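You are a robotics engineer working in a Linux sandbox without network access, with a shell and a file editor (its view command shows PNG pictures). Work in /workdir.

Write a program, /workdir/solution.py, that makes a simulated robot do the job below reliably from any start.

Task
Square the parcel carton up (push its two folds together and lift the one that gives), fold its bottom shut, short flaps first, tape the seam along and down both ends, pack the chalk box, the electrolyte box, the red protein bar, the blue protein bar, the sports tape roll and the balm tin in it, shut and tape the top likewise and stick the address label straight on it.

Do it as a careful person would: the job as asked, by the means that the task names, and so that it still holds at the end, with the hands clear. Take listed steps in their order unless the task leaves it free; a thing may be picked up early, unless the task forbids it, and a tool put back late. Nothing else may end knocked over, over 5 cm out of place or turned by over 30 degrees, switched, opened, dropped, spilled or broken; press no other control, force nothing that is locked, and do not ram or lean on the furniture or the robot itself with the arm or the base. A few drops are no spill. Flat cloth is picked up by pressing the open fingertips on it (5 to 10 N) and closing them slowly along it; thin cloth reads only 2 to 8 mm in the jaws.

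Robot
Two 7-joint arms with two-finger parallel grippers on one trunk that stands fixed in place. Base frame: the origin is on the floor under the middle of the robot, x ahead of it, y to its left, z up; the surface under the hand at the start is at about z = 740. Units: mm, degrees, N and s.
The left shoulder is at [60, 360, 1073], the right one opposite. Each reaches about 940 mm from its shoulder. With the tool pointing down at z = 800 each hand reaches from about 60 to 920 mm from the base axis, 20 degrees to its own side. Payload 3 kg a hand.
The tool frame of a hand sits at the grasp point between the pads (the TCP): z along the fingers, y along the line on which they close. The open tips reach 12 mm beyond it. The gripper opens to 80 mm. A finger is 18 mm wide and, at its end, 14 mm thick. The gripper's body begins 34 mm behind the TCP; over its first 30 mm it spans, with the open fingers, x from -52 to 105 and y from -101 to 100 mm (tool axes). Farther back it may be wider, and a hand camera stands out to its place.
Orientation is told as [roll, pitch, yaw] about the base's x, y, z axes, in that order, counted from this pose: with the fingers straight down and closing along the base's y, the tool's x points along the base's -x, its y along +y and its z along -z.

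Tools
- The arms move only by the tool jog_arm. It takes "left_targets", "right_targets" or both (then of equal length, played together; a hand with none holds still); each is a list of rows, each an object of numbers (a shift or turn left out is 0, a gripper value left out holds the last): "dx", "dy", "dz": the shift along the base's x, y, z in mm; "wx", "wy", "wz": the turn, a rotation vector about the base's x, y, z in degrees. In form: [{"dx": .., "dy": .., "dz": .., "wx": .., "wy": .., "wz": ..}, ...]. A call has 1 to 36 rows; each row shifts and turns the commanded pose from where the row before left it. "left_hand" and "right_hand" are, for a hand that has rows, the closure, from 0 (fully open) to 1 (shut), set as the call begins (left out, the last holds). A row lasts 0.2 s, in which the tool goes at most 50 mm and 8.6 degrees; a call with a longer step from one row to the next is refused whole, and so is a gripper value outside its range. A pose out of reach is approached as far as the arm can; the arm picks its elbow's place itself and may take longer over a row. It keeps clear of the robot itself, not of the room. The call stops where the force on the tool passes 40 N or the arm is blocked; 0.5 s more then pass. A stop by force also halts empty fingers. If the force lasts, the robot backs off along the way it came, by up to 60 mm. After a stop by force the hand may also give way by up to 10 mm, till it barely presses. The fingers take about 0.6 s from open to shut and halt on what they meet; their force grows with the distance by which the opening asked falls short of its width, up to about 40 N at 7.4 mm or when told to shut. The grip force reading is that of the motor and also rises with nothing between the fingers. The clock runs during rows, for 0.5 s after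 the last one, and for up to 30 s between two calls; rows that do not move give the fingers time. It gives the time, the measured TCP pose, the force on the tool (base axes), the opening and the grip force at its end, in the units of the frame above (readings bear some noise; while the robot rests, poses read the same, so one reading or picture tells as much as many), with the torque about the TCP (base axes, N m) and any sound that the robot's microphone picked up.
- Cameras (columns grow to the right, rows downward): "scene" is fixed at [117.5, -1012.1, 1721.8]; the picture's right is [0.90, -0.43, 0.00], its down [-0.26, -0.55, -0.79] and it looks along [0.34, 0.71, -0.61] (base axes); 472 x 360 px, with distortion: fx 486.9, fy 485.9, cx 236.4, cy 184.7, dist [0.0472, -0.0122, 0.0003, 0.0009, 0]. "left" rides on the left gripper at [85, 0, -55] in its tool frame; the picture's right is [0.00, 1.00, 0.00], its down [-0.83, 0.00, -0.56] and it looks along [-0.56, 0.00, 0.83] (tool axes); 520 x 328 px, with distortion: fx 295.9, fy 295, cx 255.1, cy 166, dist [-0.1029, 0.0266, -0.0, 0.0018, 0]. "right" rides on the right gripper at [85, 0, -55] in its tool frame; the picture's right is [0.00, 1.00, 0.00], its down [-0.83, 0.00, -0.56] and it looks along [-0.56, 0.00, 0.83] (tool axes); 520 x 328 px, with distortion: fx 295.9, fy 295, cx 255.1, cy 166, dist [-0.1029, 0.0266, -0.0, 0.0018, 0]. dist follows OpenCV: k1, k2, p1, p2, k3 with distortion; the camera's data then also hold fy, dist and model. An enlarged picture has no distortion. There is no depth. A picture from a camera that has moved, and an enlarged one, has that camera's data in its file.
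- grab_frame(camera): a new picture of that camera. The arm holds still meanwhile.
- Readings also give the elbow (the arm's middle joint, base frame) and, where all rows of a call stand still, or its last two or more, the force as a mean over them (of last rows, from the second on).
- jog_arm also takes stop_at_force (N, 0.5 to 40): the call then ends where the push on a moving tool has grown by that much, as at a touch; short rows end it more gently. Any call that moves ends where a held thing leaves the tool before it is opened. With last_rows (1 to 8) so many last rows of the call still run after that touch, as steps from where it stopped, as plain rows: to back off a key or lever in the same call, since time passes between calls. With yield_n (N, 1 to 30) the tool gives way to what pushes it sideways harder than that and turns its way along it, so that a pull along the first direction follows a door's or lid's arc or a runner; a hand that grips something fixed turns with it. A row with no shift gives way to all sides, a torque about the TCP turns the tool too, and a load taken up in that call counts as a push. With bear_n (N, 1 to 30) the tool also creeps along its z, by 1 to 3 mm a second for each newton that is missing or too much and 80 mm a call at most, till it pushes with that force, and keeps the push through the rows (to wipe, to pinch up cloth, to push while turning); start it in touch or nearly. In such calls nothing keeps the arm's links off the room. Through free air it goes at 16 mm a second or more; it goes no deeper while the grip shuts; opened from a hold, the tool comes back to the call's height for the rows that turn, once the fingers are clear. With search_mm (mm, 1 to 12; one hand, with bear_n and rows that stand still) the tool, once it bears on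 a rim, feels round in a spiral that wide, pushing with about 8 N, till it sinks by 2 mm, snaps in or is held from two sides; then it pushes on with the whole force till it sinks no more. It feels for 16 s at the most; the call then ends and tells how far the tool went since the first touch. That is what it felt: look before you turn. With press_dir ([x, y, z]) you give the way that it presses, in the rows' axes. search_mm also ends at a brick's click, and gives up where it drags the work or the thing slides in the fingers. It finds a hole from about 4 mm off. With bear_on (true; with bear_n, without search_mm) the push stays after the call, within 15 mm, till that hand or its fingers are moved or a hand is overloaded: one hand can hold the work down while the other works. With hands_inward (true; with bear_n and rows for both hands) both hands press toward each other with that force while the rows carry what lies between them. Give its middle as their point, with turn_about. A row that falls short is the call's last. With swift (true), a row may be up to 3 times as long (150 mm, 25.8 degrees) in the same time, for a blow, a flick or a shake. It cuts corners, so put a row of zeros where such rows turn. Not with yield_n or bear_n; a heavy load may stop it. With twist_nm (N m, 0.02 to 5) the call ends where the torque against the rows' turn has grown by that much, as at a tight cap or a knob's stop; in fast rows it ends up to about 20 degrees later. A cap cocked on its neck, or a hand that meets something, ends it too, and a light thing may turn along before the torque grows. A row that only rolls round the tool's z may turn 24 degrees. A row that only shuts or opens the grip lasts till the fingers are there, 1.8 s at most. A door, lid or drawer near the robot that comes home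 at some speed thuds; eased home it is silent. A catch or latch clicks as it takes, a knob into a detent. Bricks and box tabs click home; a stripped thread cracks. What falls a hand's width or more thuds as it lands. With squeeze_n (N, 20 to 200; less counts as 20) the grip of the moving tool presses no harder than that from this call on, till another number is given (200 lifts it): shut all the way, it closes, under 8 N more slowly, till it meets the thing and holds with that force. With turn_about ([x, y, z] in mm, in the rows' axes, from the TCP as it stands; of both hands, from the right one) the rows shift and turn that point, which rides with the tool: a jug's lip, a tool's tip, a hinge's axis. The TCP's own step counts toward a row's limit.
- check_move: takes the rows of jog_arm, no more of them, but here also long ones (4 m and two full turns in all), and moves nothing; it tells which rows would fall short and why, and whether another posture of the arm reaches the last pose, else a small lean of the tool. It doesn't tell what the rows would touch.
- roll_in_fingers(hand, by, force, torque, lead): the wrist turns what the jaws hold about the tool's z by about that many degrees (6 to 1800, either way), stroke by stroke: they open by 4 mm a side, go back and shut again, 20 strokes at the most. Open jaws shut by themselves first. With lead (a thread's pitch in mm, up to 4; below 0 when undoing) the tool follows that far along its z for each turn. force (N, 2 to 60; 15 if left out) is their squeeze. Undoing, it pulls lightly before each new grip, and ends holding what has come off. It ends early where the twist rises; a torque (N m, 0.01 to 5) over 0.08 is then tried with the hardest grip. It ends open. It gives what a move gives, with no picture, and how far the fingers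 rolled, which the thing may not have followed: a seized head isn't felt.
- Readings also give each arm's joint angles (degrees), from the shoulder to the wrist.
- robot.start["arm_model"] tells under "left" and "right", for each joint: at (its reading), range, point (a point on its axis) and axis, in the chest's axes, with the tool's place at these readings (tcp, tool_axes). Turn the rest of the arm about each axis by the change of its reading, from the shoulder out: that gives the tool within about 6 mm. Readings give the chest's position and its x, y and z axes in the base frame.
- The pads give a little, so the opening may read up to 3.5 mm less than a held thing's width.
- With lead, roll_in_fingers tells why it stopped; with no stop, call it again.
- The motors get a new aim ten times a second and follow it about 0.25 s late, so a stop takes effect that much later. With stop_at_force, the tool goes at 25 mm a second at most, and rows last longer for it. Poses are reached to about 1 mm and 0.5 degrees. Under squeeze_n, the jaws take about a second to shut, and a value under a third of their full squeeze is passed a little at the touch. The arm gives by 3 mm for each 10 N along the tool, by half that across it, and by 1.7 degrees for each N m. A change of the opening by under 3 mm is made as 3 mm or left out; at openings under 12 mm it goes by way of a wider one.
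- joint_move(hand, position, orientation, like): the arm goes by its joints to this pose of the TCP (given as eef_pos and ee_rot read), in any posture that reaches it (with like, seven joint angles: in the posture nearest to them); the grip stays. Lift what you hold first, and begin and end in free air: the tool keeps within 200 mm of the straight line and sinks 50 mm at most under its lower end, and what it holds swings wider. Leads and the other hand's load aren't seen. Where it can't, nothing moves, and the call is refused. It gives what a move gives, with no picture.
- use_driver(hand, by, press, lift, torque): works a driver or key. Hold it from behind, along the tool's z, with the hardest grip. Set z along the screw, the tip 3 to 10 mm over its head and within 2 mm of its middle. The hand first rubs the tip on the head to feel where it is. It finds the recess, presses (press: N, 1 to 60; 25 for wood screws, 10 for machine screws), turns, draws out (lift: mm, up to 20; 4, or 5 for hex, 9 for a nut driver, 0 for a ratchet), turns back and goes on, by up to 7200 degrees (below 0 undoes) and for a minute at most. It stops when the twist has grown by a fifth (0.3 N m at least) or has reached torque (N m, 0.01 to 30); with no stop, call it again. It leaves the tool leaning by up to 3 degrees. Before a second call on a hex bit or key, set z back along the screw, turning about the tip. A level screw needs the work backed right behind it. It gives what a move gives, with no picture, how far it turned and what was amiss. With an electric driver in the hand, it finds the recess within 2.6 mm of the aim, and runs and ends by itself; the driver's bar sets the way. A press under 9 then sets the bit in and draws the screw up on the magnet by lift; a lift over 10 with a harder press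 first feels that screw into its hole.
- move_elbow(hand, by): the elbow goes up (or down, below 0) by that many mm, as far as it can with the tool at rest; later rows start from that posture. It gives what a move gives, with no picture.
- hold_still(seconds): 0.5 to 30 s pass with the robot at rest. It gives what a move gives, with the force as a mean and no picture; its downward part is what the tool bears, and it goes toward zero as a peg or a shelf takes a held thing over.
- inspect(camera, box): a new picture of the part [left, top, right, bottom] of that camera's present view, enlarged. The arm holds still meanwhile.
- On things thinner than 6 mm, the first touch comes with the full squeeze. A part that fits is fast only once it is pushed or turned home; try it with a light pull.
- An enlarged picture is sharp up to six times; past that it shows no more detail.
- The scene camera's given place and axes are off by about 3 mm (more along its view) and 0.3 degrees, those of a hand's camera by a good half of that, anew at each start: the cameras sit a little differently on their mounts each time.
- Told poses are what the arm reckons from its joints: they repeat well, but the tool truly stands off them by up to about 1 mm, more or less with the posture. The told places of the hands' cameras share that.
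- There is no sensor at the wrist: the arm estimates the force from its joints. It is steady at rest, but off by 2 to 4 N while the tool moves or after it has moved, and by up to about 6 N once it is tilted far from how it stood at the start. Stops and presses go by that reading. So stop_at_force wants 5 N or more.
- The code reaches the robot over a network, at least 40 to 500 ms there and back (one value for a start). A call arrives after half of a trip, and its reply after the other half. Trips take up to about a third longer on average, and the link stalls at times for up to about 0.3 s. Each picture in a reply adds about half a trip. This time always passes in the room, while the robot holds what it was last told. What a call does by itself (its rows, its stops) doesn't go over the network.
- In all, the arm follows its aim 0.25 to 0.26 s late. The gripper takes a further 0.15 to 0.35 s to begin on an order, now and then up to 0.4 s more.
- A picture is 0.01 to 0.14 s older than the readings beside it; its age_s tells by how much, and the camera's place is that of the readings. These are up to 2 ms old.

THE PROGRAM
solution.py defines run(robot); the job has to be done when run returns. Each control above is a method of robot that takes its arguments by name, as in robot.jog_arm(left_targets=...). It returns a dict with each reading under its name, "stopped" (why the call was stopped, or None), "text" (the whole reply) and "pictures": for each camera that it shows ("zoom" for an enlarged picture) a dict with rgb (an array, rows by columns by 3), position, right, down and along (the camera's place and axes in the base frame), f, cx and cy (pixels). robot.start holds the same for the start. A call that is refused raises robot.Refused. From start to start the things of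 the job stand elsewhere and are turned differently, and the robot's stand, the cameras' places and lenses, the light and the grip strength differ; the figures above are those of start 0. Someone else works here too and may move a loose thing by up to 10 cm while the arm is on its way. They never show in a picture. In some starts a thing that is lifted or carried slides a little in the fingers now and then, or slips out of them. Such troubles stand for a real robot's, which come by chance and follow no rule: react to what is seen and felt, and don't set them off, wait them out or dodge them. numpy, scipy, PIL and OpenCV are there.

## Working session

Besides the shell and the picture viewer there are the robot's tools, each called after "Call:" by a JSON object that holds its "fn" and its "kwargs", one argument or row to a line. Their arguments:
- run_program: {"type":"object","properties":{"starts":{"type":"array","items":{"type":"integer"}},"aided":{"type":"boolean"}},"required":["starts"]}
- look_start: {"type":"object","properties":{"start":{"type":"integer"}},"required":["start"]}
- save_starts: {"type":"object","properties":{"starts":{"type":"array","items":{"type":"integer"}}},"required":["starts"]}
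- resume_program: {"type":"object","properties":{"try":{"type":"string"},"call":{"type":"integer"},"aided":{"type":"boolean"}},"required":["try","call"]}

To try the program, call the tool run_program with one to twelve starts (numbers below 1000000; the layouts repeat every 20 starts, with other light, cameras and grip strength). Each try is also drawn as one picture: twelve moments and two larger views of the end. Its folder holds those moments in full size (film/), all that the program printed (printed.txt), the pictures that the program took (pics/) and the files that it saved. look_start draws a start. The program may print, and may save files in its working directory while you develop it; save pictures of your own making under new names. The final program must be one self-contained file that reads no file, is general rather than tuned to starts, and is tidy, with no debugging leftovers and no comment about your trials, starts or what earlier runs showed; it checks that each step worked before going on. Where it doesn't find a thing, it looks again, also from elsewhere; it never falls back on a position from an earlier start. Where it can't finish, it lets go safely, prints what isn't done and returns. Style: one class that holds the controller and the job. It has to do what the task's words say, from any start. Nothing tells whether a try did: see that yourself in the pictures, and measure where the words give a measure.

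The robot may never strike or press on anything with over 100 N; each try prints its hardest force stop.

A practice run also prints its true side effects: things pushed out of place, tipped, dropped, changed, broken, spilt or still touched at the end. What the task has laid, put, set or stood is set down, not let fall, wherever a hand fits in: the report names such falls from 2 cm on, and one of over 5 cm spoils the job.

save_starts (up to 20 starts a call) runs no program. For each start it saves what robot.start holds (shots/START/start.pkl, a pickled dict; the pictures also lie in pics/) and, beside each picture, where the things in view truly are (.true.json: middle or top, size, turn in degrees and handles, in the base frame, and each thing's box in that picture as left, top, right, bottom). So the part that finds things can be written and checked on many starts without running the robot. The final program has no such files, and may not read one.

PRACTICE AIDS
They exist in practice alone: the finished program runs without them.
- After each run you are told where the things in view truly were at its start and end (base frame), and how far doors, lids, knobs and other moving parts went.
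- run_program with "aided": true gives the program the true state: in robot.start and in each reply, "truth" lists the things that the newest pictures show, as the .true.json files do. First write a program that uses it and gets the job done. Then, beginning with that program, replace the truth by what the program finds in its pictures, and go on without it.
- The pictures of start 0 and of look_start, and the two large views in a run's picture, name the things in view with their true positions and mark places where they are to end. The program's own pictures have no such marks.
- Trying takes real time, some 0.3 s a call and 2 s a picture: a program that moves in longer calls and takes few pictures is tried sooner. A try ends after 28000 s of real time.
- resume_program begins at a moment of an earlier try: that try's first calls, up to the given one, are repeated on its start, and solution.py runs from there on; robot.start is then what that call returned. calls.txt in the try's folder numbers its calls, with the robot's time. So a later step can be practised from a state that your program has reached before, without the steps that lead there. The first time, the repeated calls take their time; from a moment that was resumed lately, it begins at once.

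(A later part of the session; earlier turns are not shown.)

Call:
{"fn": "run_program", "kwargs": {
  "starts": [232,177,149,193,180,213,167,111,166,194,181,42]
}}

```text
start 232: the program ran to its end; ended at 455 s after 238 calls; force stops 0; side effects: none; picture: runs/102_start232/film.png
truly, at the start (base frame, mm): parcel carton middle [588.0, 37.0, 742.0], turned -81.0 degrees; chalk box middle [737.0, 275.0, 757.0], turned -23.0 degrees; parcel carton inside top [544.0, 30.0, 828.0], turned -81.0 degrees; electrolyte box middle [505.0, 341.0, 753.0], turned -173.0 degrees; red protein bar middle [508.0, 217.0, 749.0], turned 21.0 degrees; blue protein bar middle [616.0, 245.0, 749.0], turned -115.0 degrees; sports tape roll middle [565.0, 428.0, 752.0], turned -73.0 degrees; balm tin middle [877.0, 270.0, 751.0], turned 40.0 degrees; address label middle [777.0, -461.0, 815.0], turned -122.0 degrees; red tape gun middle [682.0, -299.0, 769.0], turned 4.0 degrees; parcel carton back wall middle [616.0, -131.0, 752.0], turned to 178.0 degrees (shut 90.0, open 0.0); parcel carton right wall middle [622.0, -165.0, 745.0], turned to 2.0 degrees (shut 90.0, open 0.0); parcel carton back top flap middle [708.0, -115.0, 752.0], turned to 0.0 degrees (shut 90.0, open 0.0); parcel carton right bottom flap middle [533.0, -180.0, 745.0], turned to -0.0 degrees (shut 90.0, open 0.0); parcel carton back bottom flap middle [523.0, -146.0, 752.0], turned to 0.0 degrees (shut 90.0, open 0.0); parcel carton left bottom flap middle [493.0, 57.0, 749.0], turned to 0.0 degrees (shut 90.0, open 0.0)
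truly, at the end (base frame, mm): parcel carton middle [504.0, -67.0, 876.0], turned -62.0 degrees; chalk box middle [737.0, 275.0, 757.0], turned -23.0 degrees; parcel carton inside top [580.0, -26.0, 921.0], turned -62.0 degrees; electrolyte box middle [505.0, 341.0, 753.0], turned -173.0 degrees; blue protein bar middle [640.0, 277.0, 749.0], turned -121.0 degrees; sports tape roll middle [565.0, 428.0, 752.0], turned -73.0 degrees; balm tin middle [877.0, 270.0, 751.0], turned 40.0 degrees; address label middle [777.0, -461.0, 815.0], turned -122.0 degrees; parcel carton left bottom flap middle [543.0, 44.0, 923.0], turned to 90.0 degrees (shut 90.0, open 0.0); parcel carton right bottom flap middle [617.0, -95.0, 923.0], turned to 90.0 degrees (shut 90.0, open 0.0); parcel carton left wall middle [523.0, 82.0, 876.0], turned to 90.0 degrees (shut 90.0, open 0.0); parcel carton right wall middle [638.0, -133.0, 876.0], turned to 90.0 degrees (shut 90.0, open 0.0); parcel carton back bottom flap middle [619.0, -5.0, 927.0], turned to 90.3 degrees (shut 90.0, open 0.0); parcel carton front bottom flap middle [542.0, -46.0, 927.0], turned to 90.2 degrees (shut 90.0, open 0.0); parcel carton back wall middle [657.0, 16.0, 876.0], turned to 90.0 degrees (shut 90.0, open 0.0); red tape gun middle [684.0, -298.0, 769.0], turned 5.0 degrees
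truly, parts that move: parcel carton back wall turns from 90 (shut) to 0 (open) degrees: 178 at the start, 47.1 to 178 on the way, 90 at the end; parcel carton right wall turns from 90 (shut) to 0 (open) degrees: 2 at the start, 2 to 132.9 on the way, 90 at the end; parcel carton back top flap turns from 90 (shut) to 0 (open) degrees: 0 at the start, 0 to 1.2 on the way, 1.2 at the end; parcel carton right bottom flap turns from 90 (shut) to 0 (open) degrees: -0 at the start, -0.1 to 120.6 on the way, 90 at the end; parcel carton back bottom flap turns from 90 (shut) to 0 (open) degrees: 0 at the start, -2.1 to 90.3 on the way, 90.3 at the end; parcel carton left bottom flap turns from 90 (shut) to 0 (open) degrees: 0 at the start, -0.4 to 120.5 on the way, 90 at the end; parcel carton left wall turns from 90 (shut) to 0 (open) degrees: 2 at the start, 2 to 132.9 on the way, 90 at the end; parcel carton front top flap turns from 90 (shut) to 0 (open) degrees: 0 at the start, 0 to 1.5 on the way, 0.2 at the end

start 177: the program ran to its end; ended at 492 s after 241 calls; force stops 0; side effects: none; picture: runs/102_start177/film.png
truly, at the start (base frame, mm): parcel carton middle [537.0, 99.0, 742.0], turned -93.0 degrees; chalk box middle [700.0, 521.0, 757.0], turned 96.0 degrees; parcel carton inside top [492.0, 101.0, 828.0], turned -93.0 degrees; electrolyte box middle [640.0, 416.0, 753.0], turned 168.0 degrees; red protein bar middle [500.0, 343.0, 749.0], turned -165.0 degrees; blue protein bar middle [442.0, 434.0, 749.0], turned -62.0 degrees; sports tape roll middle [656.0, 266.0, 752.0], turned -57.0 degrees; balm tin middle [532.0, 481.0, 751.0], turned 86.0 degrees; address label middle [645.0, -462.0, 815.0], turned -73.0 degrees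; parcel carton back wall middle [527.0, -71.0, 752.0], turned to 178.0 degrees (shut 90.0, open 0.0); parcel carton back top flap middle [620.0, -76.0, 752.0], turned to 0.0 degrees (shut 90.0, open 0.0); parcel carton right wall middle [525.0, -106.0, 745.0], turned to 2.0 degrees (shut 90.0, open 0.0); parcel carton back bottom flap middle [433.0, -65.0, 752.0], turned to 0.0 degrees (shut 90.0, open 0.0); parcel carton front top flap middle [630.0, 93.0, 742.0], turned to 0.0 degrees (shut 90.0, open 0.0); parcel carton right bottom flap middle [435.0, -101.0, 745.0], turned to -0.0 degrees (shut 90.0, open 0.0); parcel carton left wall middle [539.0, 134.0, 749.0], turned to 2.0 degrees (shut 90.0, open 0.0)
truly, at the end (base frame, mm): parcel carton middle [455.0, -64.0, 876.0], turned -63.0 degrees; chalk box middle [700.0, 521.0, 757.0], turned 96.0 degrees; parcel carton inside top [532.0, -25.0, 921.0], turned -63.0 degrees; electrolyte box middle [640.0, 416.0, 753.0], turned 168.0 degrees; red protein bar middle [500.0, 343.0, 749.0], turned -165.0 degrees; blue protein bar middle [442.0, 434.0, 749.0], turned -62.0 degrees; sports tape roll middle [656.0, 266.0, 752.0], turned -57.0 degrees; balm tin middle [532.0, 481.0, 751.0], turned 86.0 degrees; address label middle [645.0, -462.0, 815.0], turned -73.0 degrees; parcel carton left bottom flap middle [496.0, 45.0, 923.0], turned to 90.0 degrees (shut 90.0, open 0.0); parcel carton right bottom flap middle [568.0, -95.0, 923.0], turned to 90.0 degrees (shut 90.0, open 0.0); parcel carton left wall middle [477.0, 84.0, 876.0], turned to 89.9 degrees (shut 90.0, open 0.0); parcel carton right wall middle [588.0, -133.0, 876.0], turned to 89.9 degrees (shut 90.0, open 0.0); parcel carton back bottom flap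 middle [571.0, -5.0, 927.0], turned to 90.3 degrees (shut 90.0, open 0.0); parcel carton front bottom flap middle [493.0, -45.0, 927.0], turned to 90.2 degrees (shut 90.0, open 0.0); parcel carton back wall middle [610.0, 15.0, 876.0], turned to 90.1 degrees (shut 90.0, open 0.0)
truly, parts that move: parcel carton back wall turns from 90 (shut) to 0 (open) degrees: 178 at the start, 47.2 to 178 on the way, 90.1 at the end; parcel carton back top flap turns from 90 (shut) to 0 (open) degrees: 0 at the start, -0.5 to 1.4 on the way, 1.2 at the end; parcel carton right wall turns from 90 (shut) to 0 (open) degrees: 2 at the start, 2 to 132.8 on the way, 89.9 at the end; parcel carton back bottom flap turns from 90 (shut) to 0 (open) degrees: 0 at the start, -2.3 to 90.3 on the way, 90.3 at the end; parcel carton front top flap turns from 90 (shut) to 0 (open) degrees: 0 at the start, 0 to 1.1 on the way, 0.1 at the end; parcel carton right bottom flap turns from 90 (shut) to 0 (open) degrees: -0 at the start, -0 to 118.8 on the way, 90 at the end; parcel carton left wall turns from 90 (shut) to 0 (open) degrees: 2 at the start, 2 to 132.8 on the way, 89.9 at the end; parcel carton right top flap turns from 90 (shut) to 0 (open) degrees: -0 at the start, -0 to -0 on the way, 0 at the end

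start 149: the program ran to its end; ended at 535 s after 269 calls; force stops 0; side effects: none; picture: runs/102_start149/film.png
truly, at the start (base frame, mm): parcel carton middle [438.0, 115.0, 742.0], turned -90.0 degrees; chalk box middle [640.0, 169.0, 757.0], turned 108.0 degrees; parcel carton inside top [393.0, 115.0, 828.0], turned -90.0 degrees; electrolyte box middle [589.0, 455.0, 753.0], turned 145.0 degrees; red protein bar middle [308.0, 375.0, 749.0], turned 122.0 degrees; blue protein bar middle [417.0, 302.0, 749.0], turned -99.0 degrees; sports tape roll middle [390.0, 461.0, 752.0], turned 96.0 degrees; balm tin middle [529.0, 316.0, 751.0], turned -11.0 degrees; address label middle [513.0, -415.0, 815.0], turned -90.0 degrees; parcel carton back wall middle [438.0, -55.0, 752.0], turned to 178.0 degrees (shut 90.0, open 0.0); parcel carton back top flap middle [532.0, -55.0, 752.0], turned to 0.0 degrees (shut 90.0, open 0.0); parcel carton front top flap middle [532.0, 115.0, 742.0], turned to 0.0 degrees (shut 90.0, open 0.0); parcel carton left top flap middle [528.0, 150.0, 749.0], turned to 0.0 degrees (shut 90.0, open 0.0); parcel carton left wall middle [438.0, 150.0, 749.0], turned to 2.0 degrees (shut 90.0, open 0.0); parcel carton back bottom flap middle [344.0, -55.0, 752.0], turned to 0.0 degrees (shut 90.0, open 0.0); parcel carton front bottom flap middle [344.0, 115.0, 742.0], turned to 0.0 degrees (shut 90.0, open 0.0)
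truly, at the end (base frame, mm): parcel carton middle [404.0, -79.0, 876.0], turned -64.0 degrees; chalk box middle [641.0, 340.0, 757.0], turned 109.0 degrees; parcel carton inside top [481.0, -41.0, 921.0], turned -64.0 degrees; electrolyte box middle [589.0, 455.0, 753.0], turned 145.0 degrees; red protein bar middle [308.0, 375.0, 749.0], turned 122.0 degrees; blue protein bar middle [433.0, 305.0, 749.0], turned -84.0 degrees; sports tape roll middle [390.0, 461.0, 752.0], turned 96.0 degrees; balm tin middle [529.0, 316.0, 751.0], turned -11.0 degrees; address label middle [513.0, -415.0, 815.0], turned -90.0 degrees; parcel carton right bottom flap middle [516.0, -111.0, 923.0], turned to 90.0 degrees (shut 90.0, open 0.0); parcel carton left bottom flap middle [446.0, 30.0, 923.0], turned to 90.0 degrees (shut 90.0, open 0.0); parcel carton right wall middle [536.0, -150.0, 876.0], turned to 89.9 degrees (shut 90.0, open 0.0); parcel carton left wall middle [427.0, 69.0, 876.0], turned to 89.9 degrees (shut 90.0, open 0.0); parcel carton front bottom flap middle [442.0, -60.0, 927.0], turned to 90.2 degrees (shut 90.0, open 0.0); parcel carton back bottom flap middle [521.0, -21.0, 927.0], turned to 90.3 degrees (shut 90.0, open 0.0); parcel carton back wall middle [559.0, -2.0, 876.0], turned to 90.1 degrees (shut 90.0, open 0.0)
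truly, parts that move: parcel carton back wall turns from 90 (shut) to 0 (open) degrees: 178 at the start, 46.1 to 178 on the way, 90.1 at the end; parcel carton back top flap turns from 90 (shut) to 0 (open) degrees: 0 at the start, 0 to 0.4 on the way, 0.4 at the end; parcel carton front top flap turns from 90 (shut) to 0 (open) degrees: 0 at the start, 0 to 1.3 on the way, 1 at the end; parcel carton left top flap turns from 90 (shut) to 0 (open) degrees: 0 at the start, 0 to 0 on the way, 0 at the end; parcel carton left wall turns from 90 (shut) to 0 (open) degrees: 2 at the start, 2 to 133.9 on the way, 89.9 at the end; parcel carton back bottom flap turns from 90 (shut) to 0 (open) degrees: 0 at the start, -2.2 to 90.3 on the way, 90.3 at the end; parcel carton front bottom flap turns from 90 (shut) to 0 (open) degrees: 0 at the start, -2.3 to 90.3 on the way, 90.2 at the end; parcel carton right top flap turns from 90 (shut) to 0 (open) degrees: -0 at the start, -0 to -0 on the way, -0 at the end

start 193: the program ran to its end; ended at 610 s after 292 calls; force stops 0; side effects: none; picture: runs/102_start193/film.png
truly, at the start (base frame, mm): chalk box middle [428.0, 339.0, 757.0], turned 5.0 degrees; parcel carton inside top [347.0, 55.0, 828.0], turned -85.0 degrees; electrolyte box middle [609.0, -71.0, 753.0], turned 123.0 degrees; red protein bar middle [468.0, 274.0, 749.0], turned 178.0 degrees; blue protein bar middle [556.0, 387.0, 749.0], turned 158.0 degrees; sports tape roll middle [416.0, 454.0, 752.0], turned 99.0 degrees; balm tin middle [301.0, 271.0, 751.0], turned -42.0 degrees; address label middle [549.0, -471.0, 815.0], turned -87.0 degrees; parcel carton back wall middle [407.0, -110.0, 752.0], turned to 178.0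 degrees (shut 90.0, open 0.0); parcel carton back top flap middle [500.0, -102.0, 752.0], turned to 0.0 degrees (shut 90.0, open 0.0); parcel carton back bottom flap middle [313.0, -119.0, 752.0], turned to 0.0 degrees (shut 90.0, open 0.0); parcel carton right wall middle [410.0, -146.0, 745.0], turned to 2.0 degrees (shut 90.0, open 0.0); parcel carton left wall middle [388.0, 94.0, 749.0], turned to 2.0 degrees (shut 90.0, open 0.0); parcel carton front top flap middle [485.0, 67.0, 742.0], turned to 0.0 degrees (shut 90.0, open 0.0); parcel carton right top flap middle [500.0, -137.0, 745.0], turned to -0.0 degrees (shut 90.0, open 0.0); parcel carton left top flap middle [477.0, 102.0, 749.0], turned to 0.0 degrees (shut 90.0, open 0.0)
truly, at the end (base frame, mm): parcel carton middle [404.0, -80.0, 876.0], turned -62.0 degrees; chalk box middle [428.0, 339.0, 757.0], turned 5.0 degrees; parcel carton inside top [480.0, -39.0, 921.0], turned -62.0 degrees; electrolyte box middle [602.0, 259.0, 753.0], turned 123.0 degrees; red protein bar middle [468.0, 274.0, 749.0], turned 178.0 degrees; blue protein bar middle [556.0, 387.0, 749.0], turned 158.0 degrees; sports tape roll middle [416.0, 454.0, 752.0], turned 99.0 degrees; balm tin middle [301.0, 271.0, 751.0], turned -42.0 degrees; address label middle [549.0, -471.0, 815.0], turned -87.0 degrees; parcel carton left bottom flap middle [443.0, 31.0, 923.0], turned to 90.0 degrees (shut 90.0, open 0.0); parcel carton right bottom flap middle [517.0, -108.0, 923.0], turned to 90.0 degrees (shut 90.0, open 0.0); parcel carton left wall middle [423.0, 69.0, 876.0], turned to 89.9 degrees (shut 90.0, open 0.0); parcel carton right wall middle [538.0, -146.0, 876.0], turned to 89.9 degrees (shut 90.0, open 0.0);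 parcel carton back bottom flap middle [519.0, -18.0, 927.0], turned to 90.3 degrees (shut 90.0, open 0.0); parcel carton front bottom flap middle [442.0, -59.0, 927.0], turned to 90.2 degrees (shut 90.0, open 0.0); parcel carton back wall middle [557.0, 2.0, 876.0], turned to 90.1 degrees (shut 90.0, open 0.0)
truly, parts that move: parcel carton back wall turns from 90 (shut) to 0 (open) degrees: 178 at the start, 47.6 to 178 on the way, 90.1 at the end; parcel carton back top flap turns from 90 (shut) to 0 (open) degrees: 0 at the start, 0 to 0.8 on the way, 0.8 at the end; parcel carton back bottom flap turns from 90 (shut) to 0 (open) degrees: 0 at the start, -2.2 to 90.3 on the way, 90.3 at the end; parcel carton right wall turns from 90 (shut) to 0 (open) degrees: 2 at the start, 2 to 132.4 on the way, 89.9 at the end; parcel carton left wall turns from 90 (shut) to 0 (open) degrees: 2 at the start, 2 to 132.4 on the way, 89.9 at the end; parcel carton front top flap turns from 90 (shut) to 0 (open) degrees: 0 at the start, 0 to 1.3 on the way, 0.4 at the end; parcel carton right top flap turns from 90 (shut) to 0 (open) degrees: -0 at the start, -0 to -0 on the way, -0 at the end; parcel carton left top flap turns from 90 (shut) to 0 (open) degrees: 0 at the start, 0 to 0 on the way, 0 at the end

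start 180: the program ran to its end; ended at 524 s after 266 calls; force stops 0; side effects: none; picture: runs/102_start180/film.png
truly, at the start (base frame, mm): parcel carton middle [511.0, 104.0, 742.0], turned -73.0 degrees; chalk box middle [691.0, 191.0, 757.0], turned -91.0 degrees; parcel carton inside top [469.0, 90.0, 828.0], turned -73.0 degrees; electrolyte box middle [543.0, 334.0, 753.0], turned 51.0 degrees; red protein bar middle [706.0, 300.0, 749.0], turned -167.0 degrees; blue protein bar middle [786.0, 417.0, 749.0], turned -5.0 degrees; sports tape roll middle [580.0, 469.0, 752.0], turned 17.0 degrees; balm tin middle [642.0, 392.0, 751.0], turned 94.0 degrees; address label middle [665.0, -468.0, 815.0], turned -75.0 degrees; parcel carton left top flap middle [587.0, 164.0, 749.0], turned to 0.0 degrees (shut 90.0, open 0.0); parcel carton left wall middle [501.0, 137.0, 749.0], turned to 2.0 degrees (shut 90.0, open 0.0); parcel carton back bottom flap middle [472.0, -86.0, 752.0], turned to 0.0 degrees (shut 90.0, open 0.0); parcel carton front top flap middle [601.0, 131.0, 742.0], turned to 0.0 degrees (shut 90.0, open 0.0); parcel carton right bottom flap middle [486.0, -119.0, 745.0], turned to -0.0 degrees (shut 90.0, open 0.0); parcel carton front bottom flap middle [422.0, 76.0, 742.0], turned to 0.0 degrees (shut 90.0, open 0.0); parcel carton back wall middle [562.0, -59.0, 752.0], turned to 178.0 degrees (shut 90.0, open 0.0)
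truly, at the end (base frame, mm): parcel carton middle [454.0, -66.0, 876.0], turned -62.0 degrees; chalk box middle [481.0, 500.0, 757.0], turned -91.0 degrees; parcel carton inside top [531.0, -26.0, 921.0], turned -62.0 degrees; electrolyte box middle [543.0, 334.0, 753.0], turned 51.0 degrees; red protein bar middle [706.0, 300.0, 749.0], turned -167.0 degrees; blue protein bar middle [786.0, 417.0, 749.0], turned -5.0 degrees; sports tape roll middle [580.0, 469.0, 752.0], turned 17.0 degrees; balm tin middle [642.0, 392.0, 751.0], turned 94.0 degrees; address label middle [665.0, -468.0, 815.0], turned -75.0 degrees; parcel carton left bottom flap middle [494.0, 44.0, 923.0], turned to 90.0 degrees (shut 90.0, open 0.0); parcel carton right bottom flap middle [567.0, -95.0, 923.0], turned to 90.0 degrees (shut 90.0, open 0.0); parcel carton left wall middle [474.0, 82.0, 876.0], turned to 89.9 degrees (shut 90.0, open 0.0); parcel carton right wall middle [588.0, -134.0, 876.0], turned to 89.9 degrees (shut 90.0, open 0.0); parcel carton front bottom flap middle [492.0, -46.0, 927.0], turned to 90.2 degrees (shut 90.0, open 0.0); parcel carton back bottom flap middle [569.0, -5.0, 927.0], turned to 90.3 degrees (shut 90.0, open 0.0); parcel carton back wall middle [608.0, 15.0, 876.0], turned to 90.1 degrees (shut 90.0, open 0.0)
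truly, parts that move: parcel carton left top flap turns from 90 (shut) to 0 (open) degrees: 0 at the start, 0 to 0 on the way, -0 at the end; parcel carton left wall turns from 90 (shut) to 0 (open) degrees: 2 at the start, 2 to 133.1 on the way, 89.9 at the end; parcel carton back bottom flap turns from 90 (shut) to 0 (open) degrees: 0 at the start, -2.1 to 90.3 on the way, 90.3 at the end; parcel carton front top flap turns from 90 (shut) to 0 (open) degrees: 0 at the start, 0 to 1.3 on the way, 0.4 at the end; parcel carton right bottom flap turns from 90 (shut) to 0 (open) degrees: -0 at the start, -0 to 119.7 on the way, 90 at the end; parcel carton front bottom flap turns from 90 (shut) to 0 (open) degrees: 0 at the start, -3.3 to 90.3 on the way, 90.2 at the end; parcel carton back wall turns from 90 (shut) to 0 (open) degrees: 178 at the start, 46.9 to 178 on the way, 90.1 at the end; parcel carton back top flap turns from 90 (shut) to 0 (open) degrees: 0 at the start, 0 to 1.4 on the way, 1.4 at the end

start 213: the program crashed; ended at 604 s after 342 calls; force stops 0; side effects: none; picture: runs/102_start213/film.png
truly, at the start (base frame, mm): parcel carton middle [391.0, 59.0, 742.0], turned -85.0 degrees; chalk box middle [428.0, 339.0, 757.0], turned 5.0 degrees; parcel carton inside top [347.0, 55.0, 828.0], turned -85.0 degrees; electrolyte box middle [609.0, -71.0, 753.0], turned 123.0 degrees; red protein bar middle [468.0, 274.0, 749.0], turned 178.0 degrees; blue protein bar middle [556.0, 387.0, 749.0], turned 158.0 degrees; sports tape roll middle [416.0, 454.0, 752.0], turned 99.0 degrees; balm tin middle [301.0, 271.0, 751.0], turned -42.0 degrees; address label middle [549.0, -471.0, 815.0], turned -87.0 degrees; parcel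 carton back top flap middle [500.0, -102.0, 752.0], turned to 0.0 degrees (shut 90.0, open 0.0); parcel carton front top flap middle [485.0, 67.0, 742.0], turned to 0.0 degrees (shut 90.0, open 0.0); parcel carton right top flap middle [500.0, -137.0, 745.0], turned to -0.0 degrees (shut 90.0, open 0.0); parcel carton left top flap middle [477.0, 102.0, 749.0], turned to 0.0 degrees (shut 90.0, open 0.0); parcel carton back wall middle [407.0, -110.0, 752.0], turned to 178.0 degrees (shut 90.0, open 0.0); parcel carton right wall middle [410.0, -146.0, 745.0], turned to 2.0 degrees (shut 90.0, open 0.0); parcel carton left wall middle [388.0, 94.0, 749.0], turned to 2.0 degrees (shut 90.0, open 0.0)
truly, at the end (base frame, mm): chalk box middle [428.0, 339.0, 757.0], turned 5.0 degrees; parcel carton inside top [479.0, -32.0, 921.0], turned -62.0 degrees; blue protein bar middle [556.0, 387.0, 749.0], turned 158.0 degrees; sports tape roll middle [416.0, 454.0, 752.0], turned 99.0 degrees; balm tin middle [301.0, 271.0, 751.0], turned -42.0 degrees; address label middle [549.0, -471.0, 815.0], turned -87.0 degrees; red tape gun middle [755.0, -432.0, 769.0], turned -42.0 degrees; label feeder middle [575.0, -470.0, 777.0], turned -87.0 degrees; parcel carton right wall middle [535.0, -140.0, 876.0], turned to 89.9 degrees (shut 90.0, open 0.0); parcel carton right top flap middle [535.0, -140.0, 787.0], turned to 0.0 degrees (shut 90.0, open 0.0); blue shaker cup middle [653.0, -733.0, 817.0], turned -90.0 degrees; parcel carton right bottom flap middle [515.0, -102.0, 925.0], turned to 87.5 degrees (shut 90.0, open 0.0); parcel carton left bottom flap middle [442.0, 37.0, 925.0], turned to 87.5 degrees (shut 90.0, open 0.0); leaflet middle [807.0, -25.0, 873.0],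 turned -90.0 degrees; green shaker cup middle [563.0, -778.0, 817.0], turned -90.0 degrees; parcel carton left wall middle [422.0, 76.0, 876.0], turned to 89.9 degrees (shut 90.0, open 0.0)
truly, parts that move: parcel carton back top flap turns from 90 (shut) to 0 (open) degrees: 0 at the start, 0 to 0.9 on the way, 0.9 at the end; parcel carton front top flap turns from 90 (shut) to 0 (open) degrees: 0 at the start, 0 to 1.3 on the way, 0.9 at the end; parcel carton right top flap turns from 90 (shut) to 0 (open) degrees: -0 at the start, -0 to -0 on the way, 0 at the end; parcel carton left top flap turns from 90 (shut) to 0 (open) degrees: 0 at the start, 0 to 0 on the way, 0 at the end; parcel carton back wall turns from 90 (shut) to 0 (open) degrees: 178 at the start, 47.2 to 178 on the way, 90.1 at the end; parcel carton right wall turns from 90 (shut) to 0 (open) degrees: 2 at the start, 2 to 132.8 on the way, 89.9 at the end; parcel carton left wall turns from 90 (shut) to 0 (open) degrees: 2 at the start, 2 to 89.9 on the way, 89.9 at the end; parcel carton right bottom flap turns from 90 (shut) to 0 (open) degrees: -0 at the start, -0 to 118.8 on the way, 87.5 at the end
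Trouble in trying to make room: stopped in row 3 (left hand): the held thing left the tool; the commanded pose is now the measured one
Trouble in trying to make room: stopped in row 5 (left hand): the held thing left the tool; the commanded pose is now the measured one
Trouble in trying to open the carton: the hands have no room at it
Trouble in trying to tape the bottom: the tape gun has turned in the fingers
The right hand does not get clear: stopped in row 3 (right hand): the force on the tool changed by as much as was asked; the commanded pose now lies on the row's line, as far along as the tool got
The right hand does not get clear: stopped (right hand): the held thing left the tool; the commanded pose is now the measured one
Traceback (most recent call last):
  File "solution.py", line 2047, in run
    try: b.run()
         ~~~~~^^
  File "solution.py", line 653, in run
    step()
    ~~~~^^
  File "solution.py", line 1453, in seal
    self.recover("right", "tape gun")
    ~~~~~~~~~~~~^^^^^^^^^^^^^^^^^^^^^
  File "solution.py", line 1022, in recover
    elif name == "tape gun" and self.gun_access(self.poses[name]) < -4:
                                                ~~~~~~~~~~^^^^^^
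KeyError: 'tape gun'

start 167: the program ran to its end; ended at 501 s after 254 calls; force stops 0; side effects: none; picture: runs/102_start167/film.png
truly, at the start (base frame, mm): parcel carton middle [456.0, 113.0, 742.0], turned -87.0 degrees; chalk box middle [623.0, 224.0, 757.0], turned 122.0 degrees; parcel carton inside top [411.0, 110.0, 828.0], turned -87.0 degrees; electrolyte box middle [390.0, 329.0, 753.0], turned 46.0 degrees; red protein bar middle [302.0, 433.0, 749.0], turned 143.0 degrees; blue protein bar middle [395.0, 511.0, 749.0], turned -84.0 degrees; sports tape roll middle [633.0, 379.0, 752.0], turned -94.0 degrees; balm tin middle [520.0, 412.0, 751.0], turned -19.0 degrees; address label middle [458.0, -406.0, 815.0], turned -94.0 degrees; parcel carton back bottom flap middle [371.0, -62.0, 752.0], turned to 0.0 degrees (shut 90.0, open 0.0); parcel carton front bottom flap middle [362.0, 107.0, 742.0], turned to 0.0 degrees (shut 90.0, open 0.0); parcel carton back wall middle [465.0, -57.0, 752.0], turned to 178.0 degrees (shut 90.0, open 0.0); parcel carton left bottom flap middle [364.0, 143.0, 749.0], turned to 0.0 degrees (shut 90.0, open 0.0); parcel carton left wall middle [454.0, 148.0, 749.0], turned to 2.0 degrees (shut 90.0, open 0.0); parcel carton right bottom flap middle [377.0, -97.0, 745.0], turned to -0.0 degrees (shut 90.0, open 0.0); parcel carton back top flap middle [558.0, -52.0, 752.0], turned to 0.0 degrees (shut 90.0, open 0.0)
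truly, at the end (base frame, mm): parcel carton middle [411.0, -80.0, 876.0], turned -62.0 degrees; chalk box middle [624.0, 224.0, 757.0], turned 122.0 degrees; parcel carton inside top [487.0, -40.0, 921.0], turned -62.0 degrees; electrolyte box middle [385.0, 346.0, 753.0], turned 42.0 degrees; red protein bar middle [302.0, 433.0, 749.0], turned 143.0 degrees; blue protein bar middle [395.0, 511.0, 749.0], turned -84.0 degrees; sports tape roll middle [633.0, 379.0, 752.0], turned -94.0 degrees; balm tin middle [520.0, 412.0, 751.0], turned -19.0 degrees; address label middle [458.0, -406.0, 815.0], turned -94.0 degrees; parcel carton left bottom flap middle [451.0, 30.0, 923.0], turned to 90.0 degrees (shut 90.0, open 0.0); parcel carton right bottom flap middle [524.0, -109.0, 923.0], turned to 90.0 degrees (shut 90.0, open 0.0); parcel carton left wall middle [431.0, 68.0, 876.0], turned to 89.9 degrees (shut 90.0, open 0.0); parcel carton right wall middle [544.0, -147.0, 876.0], turned to 89.9 degrees (shut 90.0, open 0.0); parcel carton front bottom flap middle [449.0, -60.0, 927.0], turned to 90.2 degrees (shut 90.0, open 0.0); parcel carton back bottom flap middle [526.0, -19.0, 927.0], turned to 90.3 degrees (shut 90.0, open 0.0); parcel carton back wall middle [564.0, 1.0, 876.0], turned to 90.1 degrees (shut 90.0, open 0.0)
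truly, parts that move: parcel carton back bottom flap turns from 90 (shut) to 0 (open) degrees: 0 at the start, -2.4 to 90.3 on the way, 90.3 at the end; parcel carton front bottom flap turns from 90 (shut) to 0 (open) degrees: 0 at the start, -3.3 to 90.3 on the way, 90.2 at the end; parcel carton back wall turns from 90 (shut) to 0 (open) degrees: 178 at the start, 47.4 to 178 on the way, 90.1 at the end; parcel carton left bottom flap turns from 90 (shut) to 0 (open) degrees: 0 at the start, 0 to 120.5 on the way, 90 at the end; parcel carton left wall turns from 90 (shut) to 0 (open) degrees: 2 at the start, 2 to 132.6 on the way, 89.9 at the end; parcel carton right bottom flap turns from 90 (shut) to 0 (open) degrees: -0 at the start, -0 to 120 on the way, 90 at the end; parcel carton back top flap turns from 90 (shut) to 0 (open) degrees: 0 at the start, -0.1 to 0.7 on the way, 0.4 at the end; parcel carton right wall turns from 90 (shut) to 0 (open) degrees: 2 at the start, 2 to 132.6 on the way, 89.9 at the end

start 111: the program ran to its end; ended at 607 s after 284 calls; force stops 0; side effects: none; picture: runs/102_start111/film.png
truly, at the start (base frame, mm): chalk box middle [649.0, 121.0, 757.0], turned -161.0 degrees; parcel carton inside top [449.0, -64.0, 828.0], turned -77.0 degrees; electrolyte box middle [674.0, 249.0, 753.0], turned 44.0 degrees; red protein bar middle [470.0, 218.0, 749.0], turned 99.0 degrees; blue protein bar middle [731.0, 18.0, 749.0], turned -64.0 degrees; sports tape roll middle [417.0, 349.0, 752.0], turned -122.0 degrees; balm tin middle [555.0, 301.0, 751.0], turned 106.0 degrees; address label middle [570.0, -622.0, 815.0], turned -68.0 degrees; parcel carton back top flap middle [622.0, -198.0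, 752.0], turned to 0.0 degrees (shut 90.0, open 0.0); parcel carton back wall middle [531.0, -219.0, 752.0], turned to 178.0 degrees (shut 90.0, open 0.0); parcel carton back bottom flap middle [439.0, -241.0, 752.0], turned to 0.0 degrees (shut 90.0, open 0.0); parcel carton front top flap middle [583.0, -32.0, 742.0], turned to 0.0 degrees (shut 90.0, open 0.0); parcel carton left top flap middle [572.0, 1.0, 749.0], turned to 0.0 degrees (shut 90.0, open 0.0); parcel carton left wall middle [484.0, -20.0, 749.0], turned to 2.0 degrees (shut 90.0, open 0.0); red tape gun middle [513.0, -440.0, 769.0], turned 0.0 degrees; parcel carton front bottom flap middle [401.0, -75.0, 742.0], turned to 0.0 degrees (shut 90.0, open 0.0)
truly, at the end (base frame, mm): parcel carton middle [457.0, -73.0, 876.0], turned -61.0 degrees; chalk box middle [642.0, 361.0, 757.0], turned -160.0 degrees; parcel carton inside top [533.0, -31.0, 921.0], turned -61.0 degrees; electrolyte box middle [674.0, 249.0, 753.0], turned 44.0 degrees; red protein bar middle [459.0, 214.0, 749.0], turned 107.0 degrees; blue protein bar middle [521.0, 238.0, 749.0], turned -72.0 degrees; sports tape roll middle [417.0, 349.0, 752.0], turned -122.0 degrees; balm tin middle [555.0, 301.0, 751.0], turned 106.0 degrees; address label middle [570.0, -622.0, 815.0], turned -68.0 degrees; parcel carton right bottom flap middle [571.0, -100.0, 923.0], turned to 90.0 degrees (shut 90.0, open 0.0); parcel carton left bottom flap middle [496.0, 38.0, 923.0], turned to 90.0 degrees (shut 90.0, open 0.0); parcel carton right wall middle [592.0, -137.0, 876.0], turned to 89.9 degrees (shut 90.0, open 0.0); parcel carton left wall middle [475.0, 76.0, 876.0], turned to 89.9 degrees (shut 90.0, open 0.0); parcel carton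 front bottom flap middle [495.0, -52.0, 927.0], turned to 90.2 degrees (shut 90.0, open 0.0); parcel carton back bottom flap middle [572.0, -10.0, 927.0], turned to 90.3 degrees (shut 90.0, open 0.0); parcel carton back wall middle [610.0, 11.0, 876.0], turned to 90.1 degrees (shut 90.0, open 0.0)
truly, parts that move: parcel carton back top flap turns from 90 (shut) to 0 (open) degrees: 0 at the start, 0 to 0.9 on the way, 0.7 at the end; parcel carton back wall turns from 90 (shut) to 0 (open) degrees: 178 at the start, 47.6 to 178 on the way, 90.1 at the end; parcel carton back bottom flap turns from 90 (shut) to 0 (open) degrees: 0 at the start, -2 to 90.3 on the way, 90.3 at the end; parcel carton front top flap turns from 90 (shut) to 0 (open) degrees: 0 at the start, -0.1 to 1.1 on the way, 0 at the end; parcel carton left top flap turns from 90 (shut) to 0 (open) degrees: 0 at the start, 0 to 0 on the way, 0 at the end; parcel carton left wall turns from 90 (shut) to 0 (open) degrees: 2 at the start, 2 to 132.4 on the way, 89.9 at the end; parcel carton front bottom flap turns from 90 (shut) to 0 (open) degrees: 0 at the start, -2.2 to 90.3 on the way, 90.2 at the end; parcel carton left bottom flap turns from 90 (shut) to 0 (open) degrees: 0 at the start, 0 to 120.3 on the way, 90 at the end

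start 166: the program ran to its end; ended at 480 s after 254 calls; force stops 0; side effects: none; picture: runs/102_start166/film.png
truly, at the start (base frame, mm): parcel carton middle [438.0, 65.0, 742.0], turned -90.0 degrees; chalk box middle [661.0, 186.0, 757.0], turned 110.0 degrees; parcel carton inside top [393.0, 65.0, 828.0], turned -90.0 degrees; electrolyte box middle [588.0, 417.0, 753.0], turned 66.0 degrees; red protein bar middle [304.0, 367.0, 749.0], turned 71.0 degrees; blue protein bar middle [439.0, 227.0, 749.0], turned 19.0 degrees; sports tape roll middle [598.0, 275.0, 752.0], turned 23.0 degrees; balm tin middle [440.0, 392.0, 751.0], turned -114.0 degrees; address label middle [513.0, -465.0, 815.0], turned -90.0 degrees; parcel carton back top flap middle [532.0, -105.0, 752.0], turned to 0.0 degrees (shut 90.0, open 0.0); parcel carton back wall middle [438.0, -105.0, 752.0], turned to 178.0 degrees (shut 90.0, open 0.0); leaflet middle [807.0, -25.0, 873.0], turned -90.0 degrees; parcel carton front top flap middle [532.0, 65.0, 742.0], turned to 0.0 degrees (shut 90.0, open 0.0); red tape gun middle [437.0, -306.0, 769.0], turned 2.0 degrees; parcel carton left top flap middle [528.0, 100.0, 749.0], turned to 0.0 degrees (shut 90.0, open 0.0); parcel carton back bottom flap middle [344.0, -105.0, 752.0], turned to 0.0 degrees (shut 90.0, open 0.0)
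truly, at the end (base frame, mm): parcel carton middle [400.0, -90.0, 876.0], turned -62.0 degrees; chalk box middle [661.0, 186.0, 757.0], turned 110.0 degrees; parcel carton inside top [477.0, -50.0, 921.0], turned -62.0 degrees; electrolyte box middle [588.0, 417.0, 753.0], turned 66.0 degrees; red protein bar middle [304.0, 367.0, 749.0], turned 71.0 degrees; blue protein bar middle [461.0, 241.0, 749.0], turned 24.0 degrees; sports tape roll middle [598.0, 275.0, 752.0], turned 23.0 degrees; balm tin middle [440.0, 392.0, 751.0], turned -114.0 degrees; address label middle [513.0, -465.0, 815.0], turned -90.0 degrees; parcel carton left bottom flap middle [440.0, 20.0, 923.0], turned to 90.0 degrees (shut 90.0, open 0.0); parcel carton right bottom flap middle [514.0, -119.0, 923.0], turned to 90.0 degrees (shut 90.0, open 0.0); parcel carton left wall middle [420.0, 58.0, 876.0], turned to 89.9 degrees (shut 90.0, open 0.0); parcel carton right wall middle [534.0, -157.0, 876.0], turned to 89.9 degrees (shut 90.0, open 0.0); parcel carton back bottom flap middle [516.0, -29.0, 927.0], turned to 90.3 degrees (shut 90.0, open 0.0); parcel carton front bottom flap middle [438.0, -70.0, 927.0], turned to 90.2 degrees (shut 90.0, open 0.0); parcel carton back wall middle [554.0, -9.0, 876.0], turned to 90.1 degrees (shut 90.0, open 0.0)
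truly, parts that move: parcel carton back top flap turns from 90 (shut) to 0 (open) degrees: 0 at the start, -0.1 to 1.2 on the way, 0.9 at the end; parcel carton back wall turns from 90 (shut) to 0 (open) degrees: 178 at the start, 46.8 to 178 on the way, 90.1 at the end; parcel carton front top flap turns from 90 (shut) to 0 (open) degrees: 0 at the start, -0.6 to 1.3 on the way, 0.2 at the end; parcel carton left top flap turns from 90 (shut) to 0 (open) degrees: 0 at the start, 0 to 0 on the way, 0 at the end; parcel carton back bottom flap turns from 90 (shut) to 0 (open) degrees: 0 at the start, -2.5 to 90.3 on the way, 90.3 at the end; parcel carton right top flap turns from 90 (shut) to 0 (open) degrees: -0 at the start, -0 to -0 on the way, -0 at the end; parcel carton right wall turns from 90 (shut) to 0 (open) degrees: 2 at the start, 2 to 133.2 on the way, 89.9 at the end; parcel carton right bottom flap turns from 90 (shut) to 0 (open) degrees: -0 at the start, -0.6 to 120.1 on the way, 90 at the end

start 194: the program ran to its end; ended at 470 s after 246 calls; force stops 0; side effects: none; picture: runs/102_start194/film.png
truly, at the start (base frame, mm): parcel carton middle [491.0, 128.0, 742.0], turned -75.0 degrees; chalk box middle [382.0, 434.0, 757.0], turned 142.0 degrees; parcel carton inside top [448.0, 116.0, 828.0], turned -75.0 degrees; electrolyte box middle [708.0, 189.0, 753.0], turned -12.0 degrees; red protein bar middle [738.0, 461.0, 749.0], turned 39.0 degrees; blue protein bar middle [533.0, 370.0, 749.0], turned -64.0 degrees; sports tape roll middle [433.0, 574.0, 752.0], turned 76.0 degrees; balm tin middle [542.0, 520.0, 751.0], turned 114.0 degrees; address label middle [562.0, -397.0, 815.0], turned -70.0 degrees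; parcel carton back wall middle [536.0, -36.0, 752.0], turned to 178.0 degrees (shut 90.0, open 0.0); parcel carton back bottom flap middle [446.0, -61.0, 752.0], turned to 0.0 degrees (shut 90.0, open 0.0); parcel carton right wall middle [546.0, -70.0, 745.0], turned to 2.0 degrees (shut 90.0, open 0.0); parcel carton back top flap middle [627.0, -11.0, 752.0], turned to 0.0 degrees (shut 90.0, open 0.0); red tape gun middle [613.0, -199.0, 769.0], turned -5.0 degrees; parcel carton front bottom flap middle [400.0, 103.0, 742.0], turned to 0.0 degrees (shut 90.0, open 0.0); parcel carton left wall middle [482.0, 162.0, 749.0], turned to 2.0 degrees (shut 90.0, open 0.0)
truly, at the end (base frame, mm): parcel carton middle [406.0, -86.0, 876.0], turned -62.0 degrees; chalk box middle [382.0, 434.0, 757.0], turned 142.0 degrees; parcel carton inside top [483.0, -45.0, 921.0], turned -62.0 degrees; electrolyte box middle [708.0, 189.0, 753.0], turned -12.0 degrees; red protein bar middle [738.0, 461.0, 749.0], turned 39.0 degrees; blue protein bar middle [533.0, 370.0, 749.0], turned -64.0 degrees; sports tape roll middle [433.0, 574.0, 752.0], turned 76.0 degrees; balm tin middle [542.0, 520.0, 751.0], turned 114.0 degrees; address label middle [562.0, -397.0, 815.0], turned -70.0 degrees; parcel carton left bottom flap middle [446.0, 25.0, 923.0], turned to 90.0 degrees (shut 90.0, open 0.0); parcel carton right bottom flap middle [519.0, -115.0, 923.0], turned to 90.0 degrees (shut 90.0, open 0.0); parcel carton left wall middle [426.0, 63.0, 876.0], turned to 89.9 degrees (shut 90.0, open 0.0); parcel carton right wall middle [540.0, -153.0, 876.0], turned to 89.9 degrees (shut 90.0, open 0.0); parcel carton front bottom flap middle [444.0, -65.0, 927.0], turned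 to 90.2 degrees (shut 90.0, open 0.0); parcel carton back bottom flap middle [521.0, -25.0, 927.0], turned to 90.3 degrees (shut 90.0, open 0.0); parcel carton back wall middle [559.0, -5.0, 876.0], turned to 90.1 degrees (shut 90.0, open 0.0)
truly, parts that move: parcel carton back wall turns from 90 (shut) to 0 (open) degrees: 178 at the start, 47.2 to 178 on the way, 90.1 at the end; parcel carton back bottom flap turns from 90 (shut) to 0 (open) degrees: 0 at the start, -1.9 to 90.3 on the way, 90.3 at the end; parcel carton right wall turns from 90 (shut) to 0 (open) degrees: 2 at the start, 2 to 132.8 on the way, 89.9 at the end; parcel carton back top flap turns from 90 (shut) to 0 (open) degrees: 0 at the start, -0.2 to 1 on the way, 0.9 at the end; parcel carton front bottom flap turns from 90 (shut) to 0 (open) degrees: 0 at the start, -2.1 to 90.3 on the way, 90.2 at the end; parcel carton left wall turns from 90 (shut) to 0 (open) degrees: 2 at the start, 2 to 132.8 on the way, 89.9 at the end; parcel carton right bottom flap turns from 90 (shut) to 0 (open) degrees: -0 at the start, -0.1 to 120 on the way, 90 at the end; parcel carton right top flap turns from 90 (shut) to 0 (open) degrees: -0 at the start, -0 to -0 on the way, -0 at the end

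start 181: the program ran to its end; ended at 530 s after 285 calls; force stops 0; side effects: none; picture: runs/102_start181/film.png
truly, at the start (base frame, mm): parcel carton middle [546.0, 3.0, 742.0], turned -90.0 degrees; chalk box middle [511.0, 180.0, 757.0], turned -9.0 degrees; parcel carton inside top [501.0, 3.0, 828.0], turned -90.0 degrees; electrolyte box middle [708.0, 193.0, 753.0], turned 92.0 degrees; red protein bar middle [404.0, 189.0, 749.0], turned 68.0 degrees; blue protein bar middle [753.0, 55.0, 749.0], turned 24.0 degrees; sports tape roll middle [513.0, 303.0, 752.0], turned 113.0 degrees; balm tin middle [510.0, 398.0, 751.0], turned 117.0 degrees; address label middle [661.0, -542.0, 815.0], turned -101.0 degrees; parcel carton back bottom flap middle [451.0, -166.0, 752.0], turned to 0.0 degrees (shut 90.0, open 0.0); parcel carton back wall middle [545.0, -167.0, 752.0], turned to 178.0 degrees (shut 90.0, open 0.0); parcel carton right bottom flap middle [455.0, -202.0, 745.0], turned to -0.0 degrees (shut 90.0, open 0.0); parcel carton right wall middle [545.0, -202.0, 745.0], turned to 2.0 degrees (shut 90.0, open 0.0); parcel carton back top flap middle [639.0, -167.0, 752.0], turned to 0.0 degrees (shut 90.0, open 0.0); red tape gun middle [530.0, -363.0, 769.0], turned -13.0 degrees; parcel carton front bottom flap middle [452.0, 3.0, 742.0], turned to 0.0 degrees (shut 90.0, open 0.0)
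truly, at the end (base frame, mm): parcel carton middle [436.0, -95.0, 876.0], turned -61.0 degrees; chalk box middle [619.0, 379.0, 757.0], turned -9.0 degrees; parcel carton inside top [512.0, -53.0, 921.0], turned -61.0 degrees; electrolyte box middle [708.0, 193.0, 753.0], turned 92.0 degrees; red protein bar middle [404.0, 189.0, 749.0], turned 68.0 degrees; blue protein bar middle [561.0, 220.0, 749.0], turned 23.0 degrees; sports tape roll middle [513.0, 303.0, 752.0], turned 113.0 degrees; balm tin middle [510.0, 398.0, 751.0], turned 117.0 degrees; address label middle [661.0, -542.0, 815.0], turned -101.0 degrees; parcel carton left bottom flap middle [474.0, 16.0, 923.0], turned to 90.0 degrees (shut 90.0, open 0.0); parcel carton right bottom flap middle [550.0, -122.0, 923.0], turned to 90.0 degrees (shut 90.0, open 0.0); parcel carton left wall middle [454.0, 54.0, 876.0], turned to 89.9 degrees (shut 90.0, open 0.0); parcel carton right wall middle [570.0, -160.0, 876.0], turned to 89.9 degrees (shut 90.0, open 0.0); parcel carton front bottom flap middle [474.0, -74.0, 927.0], turned to 90.2 degrees (shut 90.0, open 0.0); parcel carton back bottom flap middle [550.0, -32.0, 927.0], turned to 90.3 degrees (shut 90.0, open 0.0); parcel carton back wall middle [588.0, -12.0, 876.0], turned to 90.1 degrees (shut 90.0, open 0.0)
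truly, parts that move: parcel carton back bottom flap turns from 90 (shut) to 0 (open) degrees: 0 at the start, -2.1 to 90.3 on the way, 90.3 at the end; parcel carton back wall turns from 90 (shut) to 0 (open) degrees: 178 at the start, 47.4 to 178 on the way, 90.1 at the end; parcel carton right bottom flap turns from 90 (shut) to 0 (open) degrees: -0 at the start, -0 to 119.9 on the way, 90 at the end; parcel carton right wall turns from 90 (shut) to 0 (open) degrees: 2 at the start, 2 to 132.6 on the way, 89.9 at the end; parcel carton back top flap turns from 90 (shut) to 0 (open) degrees: 0 at the start, 0 to 1.5 on the way, 0.6 at the end; parcel carton front bottom flap turns from 90 (shut) to 0 (open) degrees: 0 at the start, -2.7 to 90.3 on the way, 90.2 at the end; parcel carton left bottom flap turns from 90 (shut) to 0 (open) degrees: 0 at the start, 0 to 120.1 on the way, 90 at the end; parcel carton left wall turns from 90 (shut) to 0 (open) degrees: 2 at the start, 2 to 132.6 on the way, 89.9 at the end

start 42: the program ran to its end; ended at 504 s after 243 calls; force stops 0; side effects: none; picture: runs/102_start42/film.png
truly, at the start (base frame, mm): parcel carton middle [638.0, 65.0, 742.0], turned -90.0 degrees; chalk box middle [781.0, 230.0, 757.0], turned -137.0 degrees; parcel carton inside top [593.0, 65.0, 828.0], turned -90.0 degrees; electrolyte box middle [664.0, 394.0, 753.0], turned -116.0 degrees; red protein bar middle [500.0, 233.0, 749.0], turned -135.0 degrees; blue protein bar middle [462.0, 345.0, 749.0], turned 85.0 degrees; sports tape roll middle [777.0, 352.0, 752.0], turned -139.0 degrees; balm tin middle [608.0, 276.0, 751.0], turned 174.0 degrees; address label middle [713.0, -465.0, 815.0], turned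 -90.0 degrees; parcel carton back wall middle [638.0, -105.0, 752.0], turned to 178.0 degrees (shut 90.0, open 0.0); parcel carton back bottom flap middle [544.0, -105.0, 752.0], turned to 0.0 degrees (shut 90.0, open 0.0); parcel carton back top flap middle [732.0, -105.0, 752.0], turned to 0.0 degrees (shut 90.0, open 0.0); red tape gun middle [637.0, -306.0, 769.0], turned 2.0 degrees; parcel carton front bottom flap middle [544.0, 65.0, 742.0], turned to 0.0 degrees (shut 90.0, open 0.0); parcel carton left wall middle [638.0, 100.0, 749.0], turned to 2.0 degrees (shut 90.0, open 0.0); parcel carton front top flap middle [732.0, 65.0, 742.0], turned to 0.0 degrees (shut 90.0, open 0.0)
truly, at the end (base frame, mm): parcel carton middle [504.0, -59.0, 876.0], turned -63.0 degrees; chalk box middle [783.0, 243.0, 757.0], turned -139.0 degrees; parcel carton inside top [581.0, -19.0, 921.0], turned -63.0 degrees; electrolyte box middle [664.0, 394.0, 753.0], turned -116.0 degrees; red protein bar middle [500.0, 233.0, 749.0], turned -135.0 degrees; blue protein bar middle [462.0, 345.0, 749.0], turned 85.0 degrees; sports tape roll middle [777.0, 352.0, 752.0], turned -139.0 degrees; balm tin middle [608.0, 276.0, 751.0], turned 174.0 degrees; address label middle [713.0, -465.0, 815.0], turned -90.0 degrees; parcel carton left bottom flap middle [545.0, 51.0, 923.0], turned to 90.0 degrees (shut 90.0, open 0.0); parcel carton right bottom flap middle [617.0, -89.0, 923.0], turned to 90.0 degrees (shut 90.0, open 0.0); parcel carton left wall middle [526.0, 89.0, 876.0], turned to 89.9 degrees (shut 90.0, open 0.0); parcel carton right wall middle [637.0, -127.0, 876.0], turned to 89.9 degrees (shut 90.0, open 0.0); parcel carton back bottom flap middle [620.0, 1.0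, 927.0], turned to 90.2 degrees (shut 90.0, open 0.0); parcel carton front bottom flap middle [543.0, -39.0, 927.0], turned to 90.2 degrees (shut 90.0, open 0.0); parcel carton back wall middle [659.0, 21.0, 876.0], turned to 90.1 degrees (shut 90.0, open 0.0)
truly, parts that move: parcel carton back wall turns from 90 (shut) to 0 (open) degrees: 178 at the start, 46.5 to 178 on the way, 90.1 at the end; parcel carton back bottom flap turns from 90 (shut) to 0 (open) degrees: 0 at the start, -2 to 90.3 on the way, 90.2 at the end; parcel carton back top flap turns from 90 (shut) to 0 (open) degrees: 0 at the start, 0 to 1.1 on the way, 1.1 at the end; parcel carton front bottom flap turns from 90 (shut) to 0 (open) degrees: 0 at the start, -2 to 90.3 on the way, 90.2 at the end; parcel carton left wall turns from 90 (shut) to 0 (open) degrees: 2 at the start, 2 to 133.5 on the way, 89.9 at the end; parcel carton front top flap turns from 90 (shut) to 0 (open) degrees: 0 at the start, 0 to 1.3 on the way, 0.5 at the end; parcel carton right wall turns from 90 (shut) to 0 (open) degrees: 2 at the start, 2 to 133.5 on the way, 89.9 at the end; parcel carton right top flap turns from 90 (shut) to 0 (open) degrees: -0 at the start, -0 to -0 on the way, -0 at the end
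Trouble in trying to tape the bottom: stopped in row 2 (right hand): the held thing left the tool; the commanded pose is now the measured one
```

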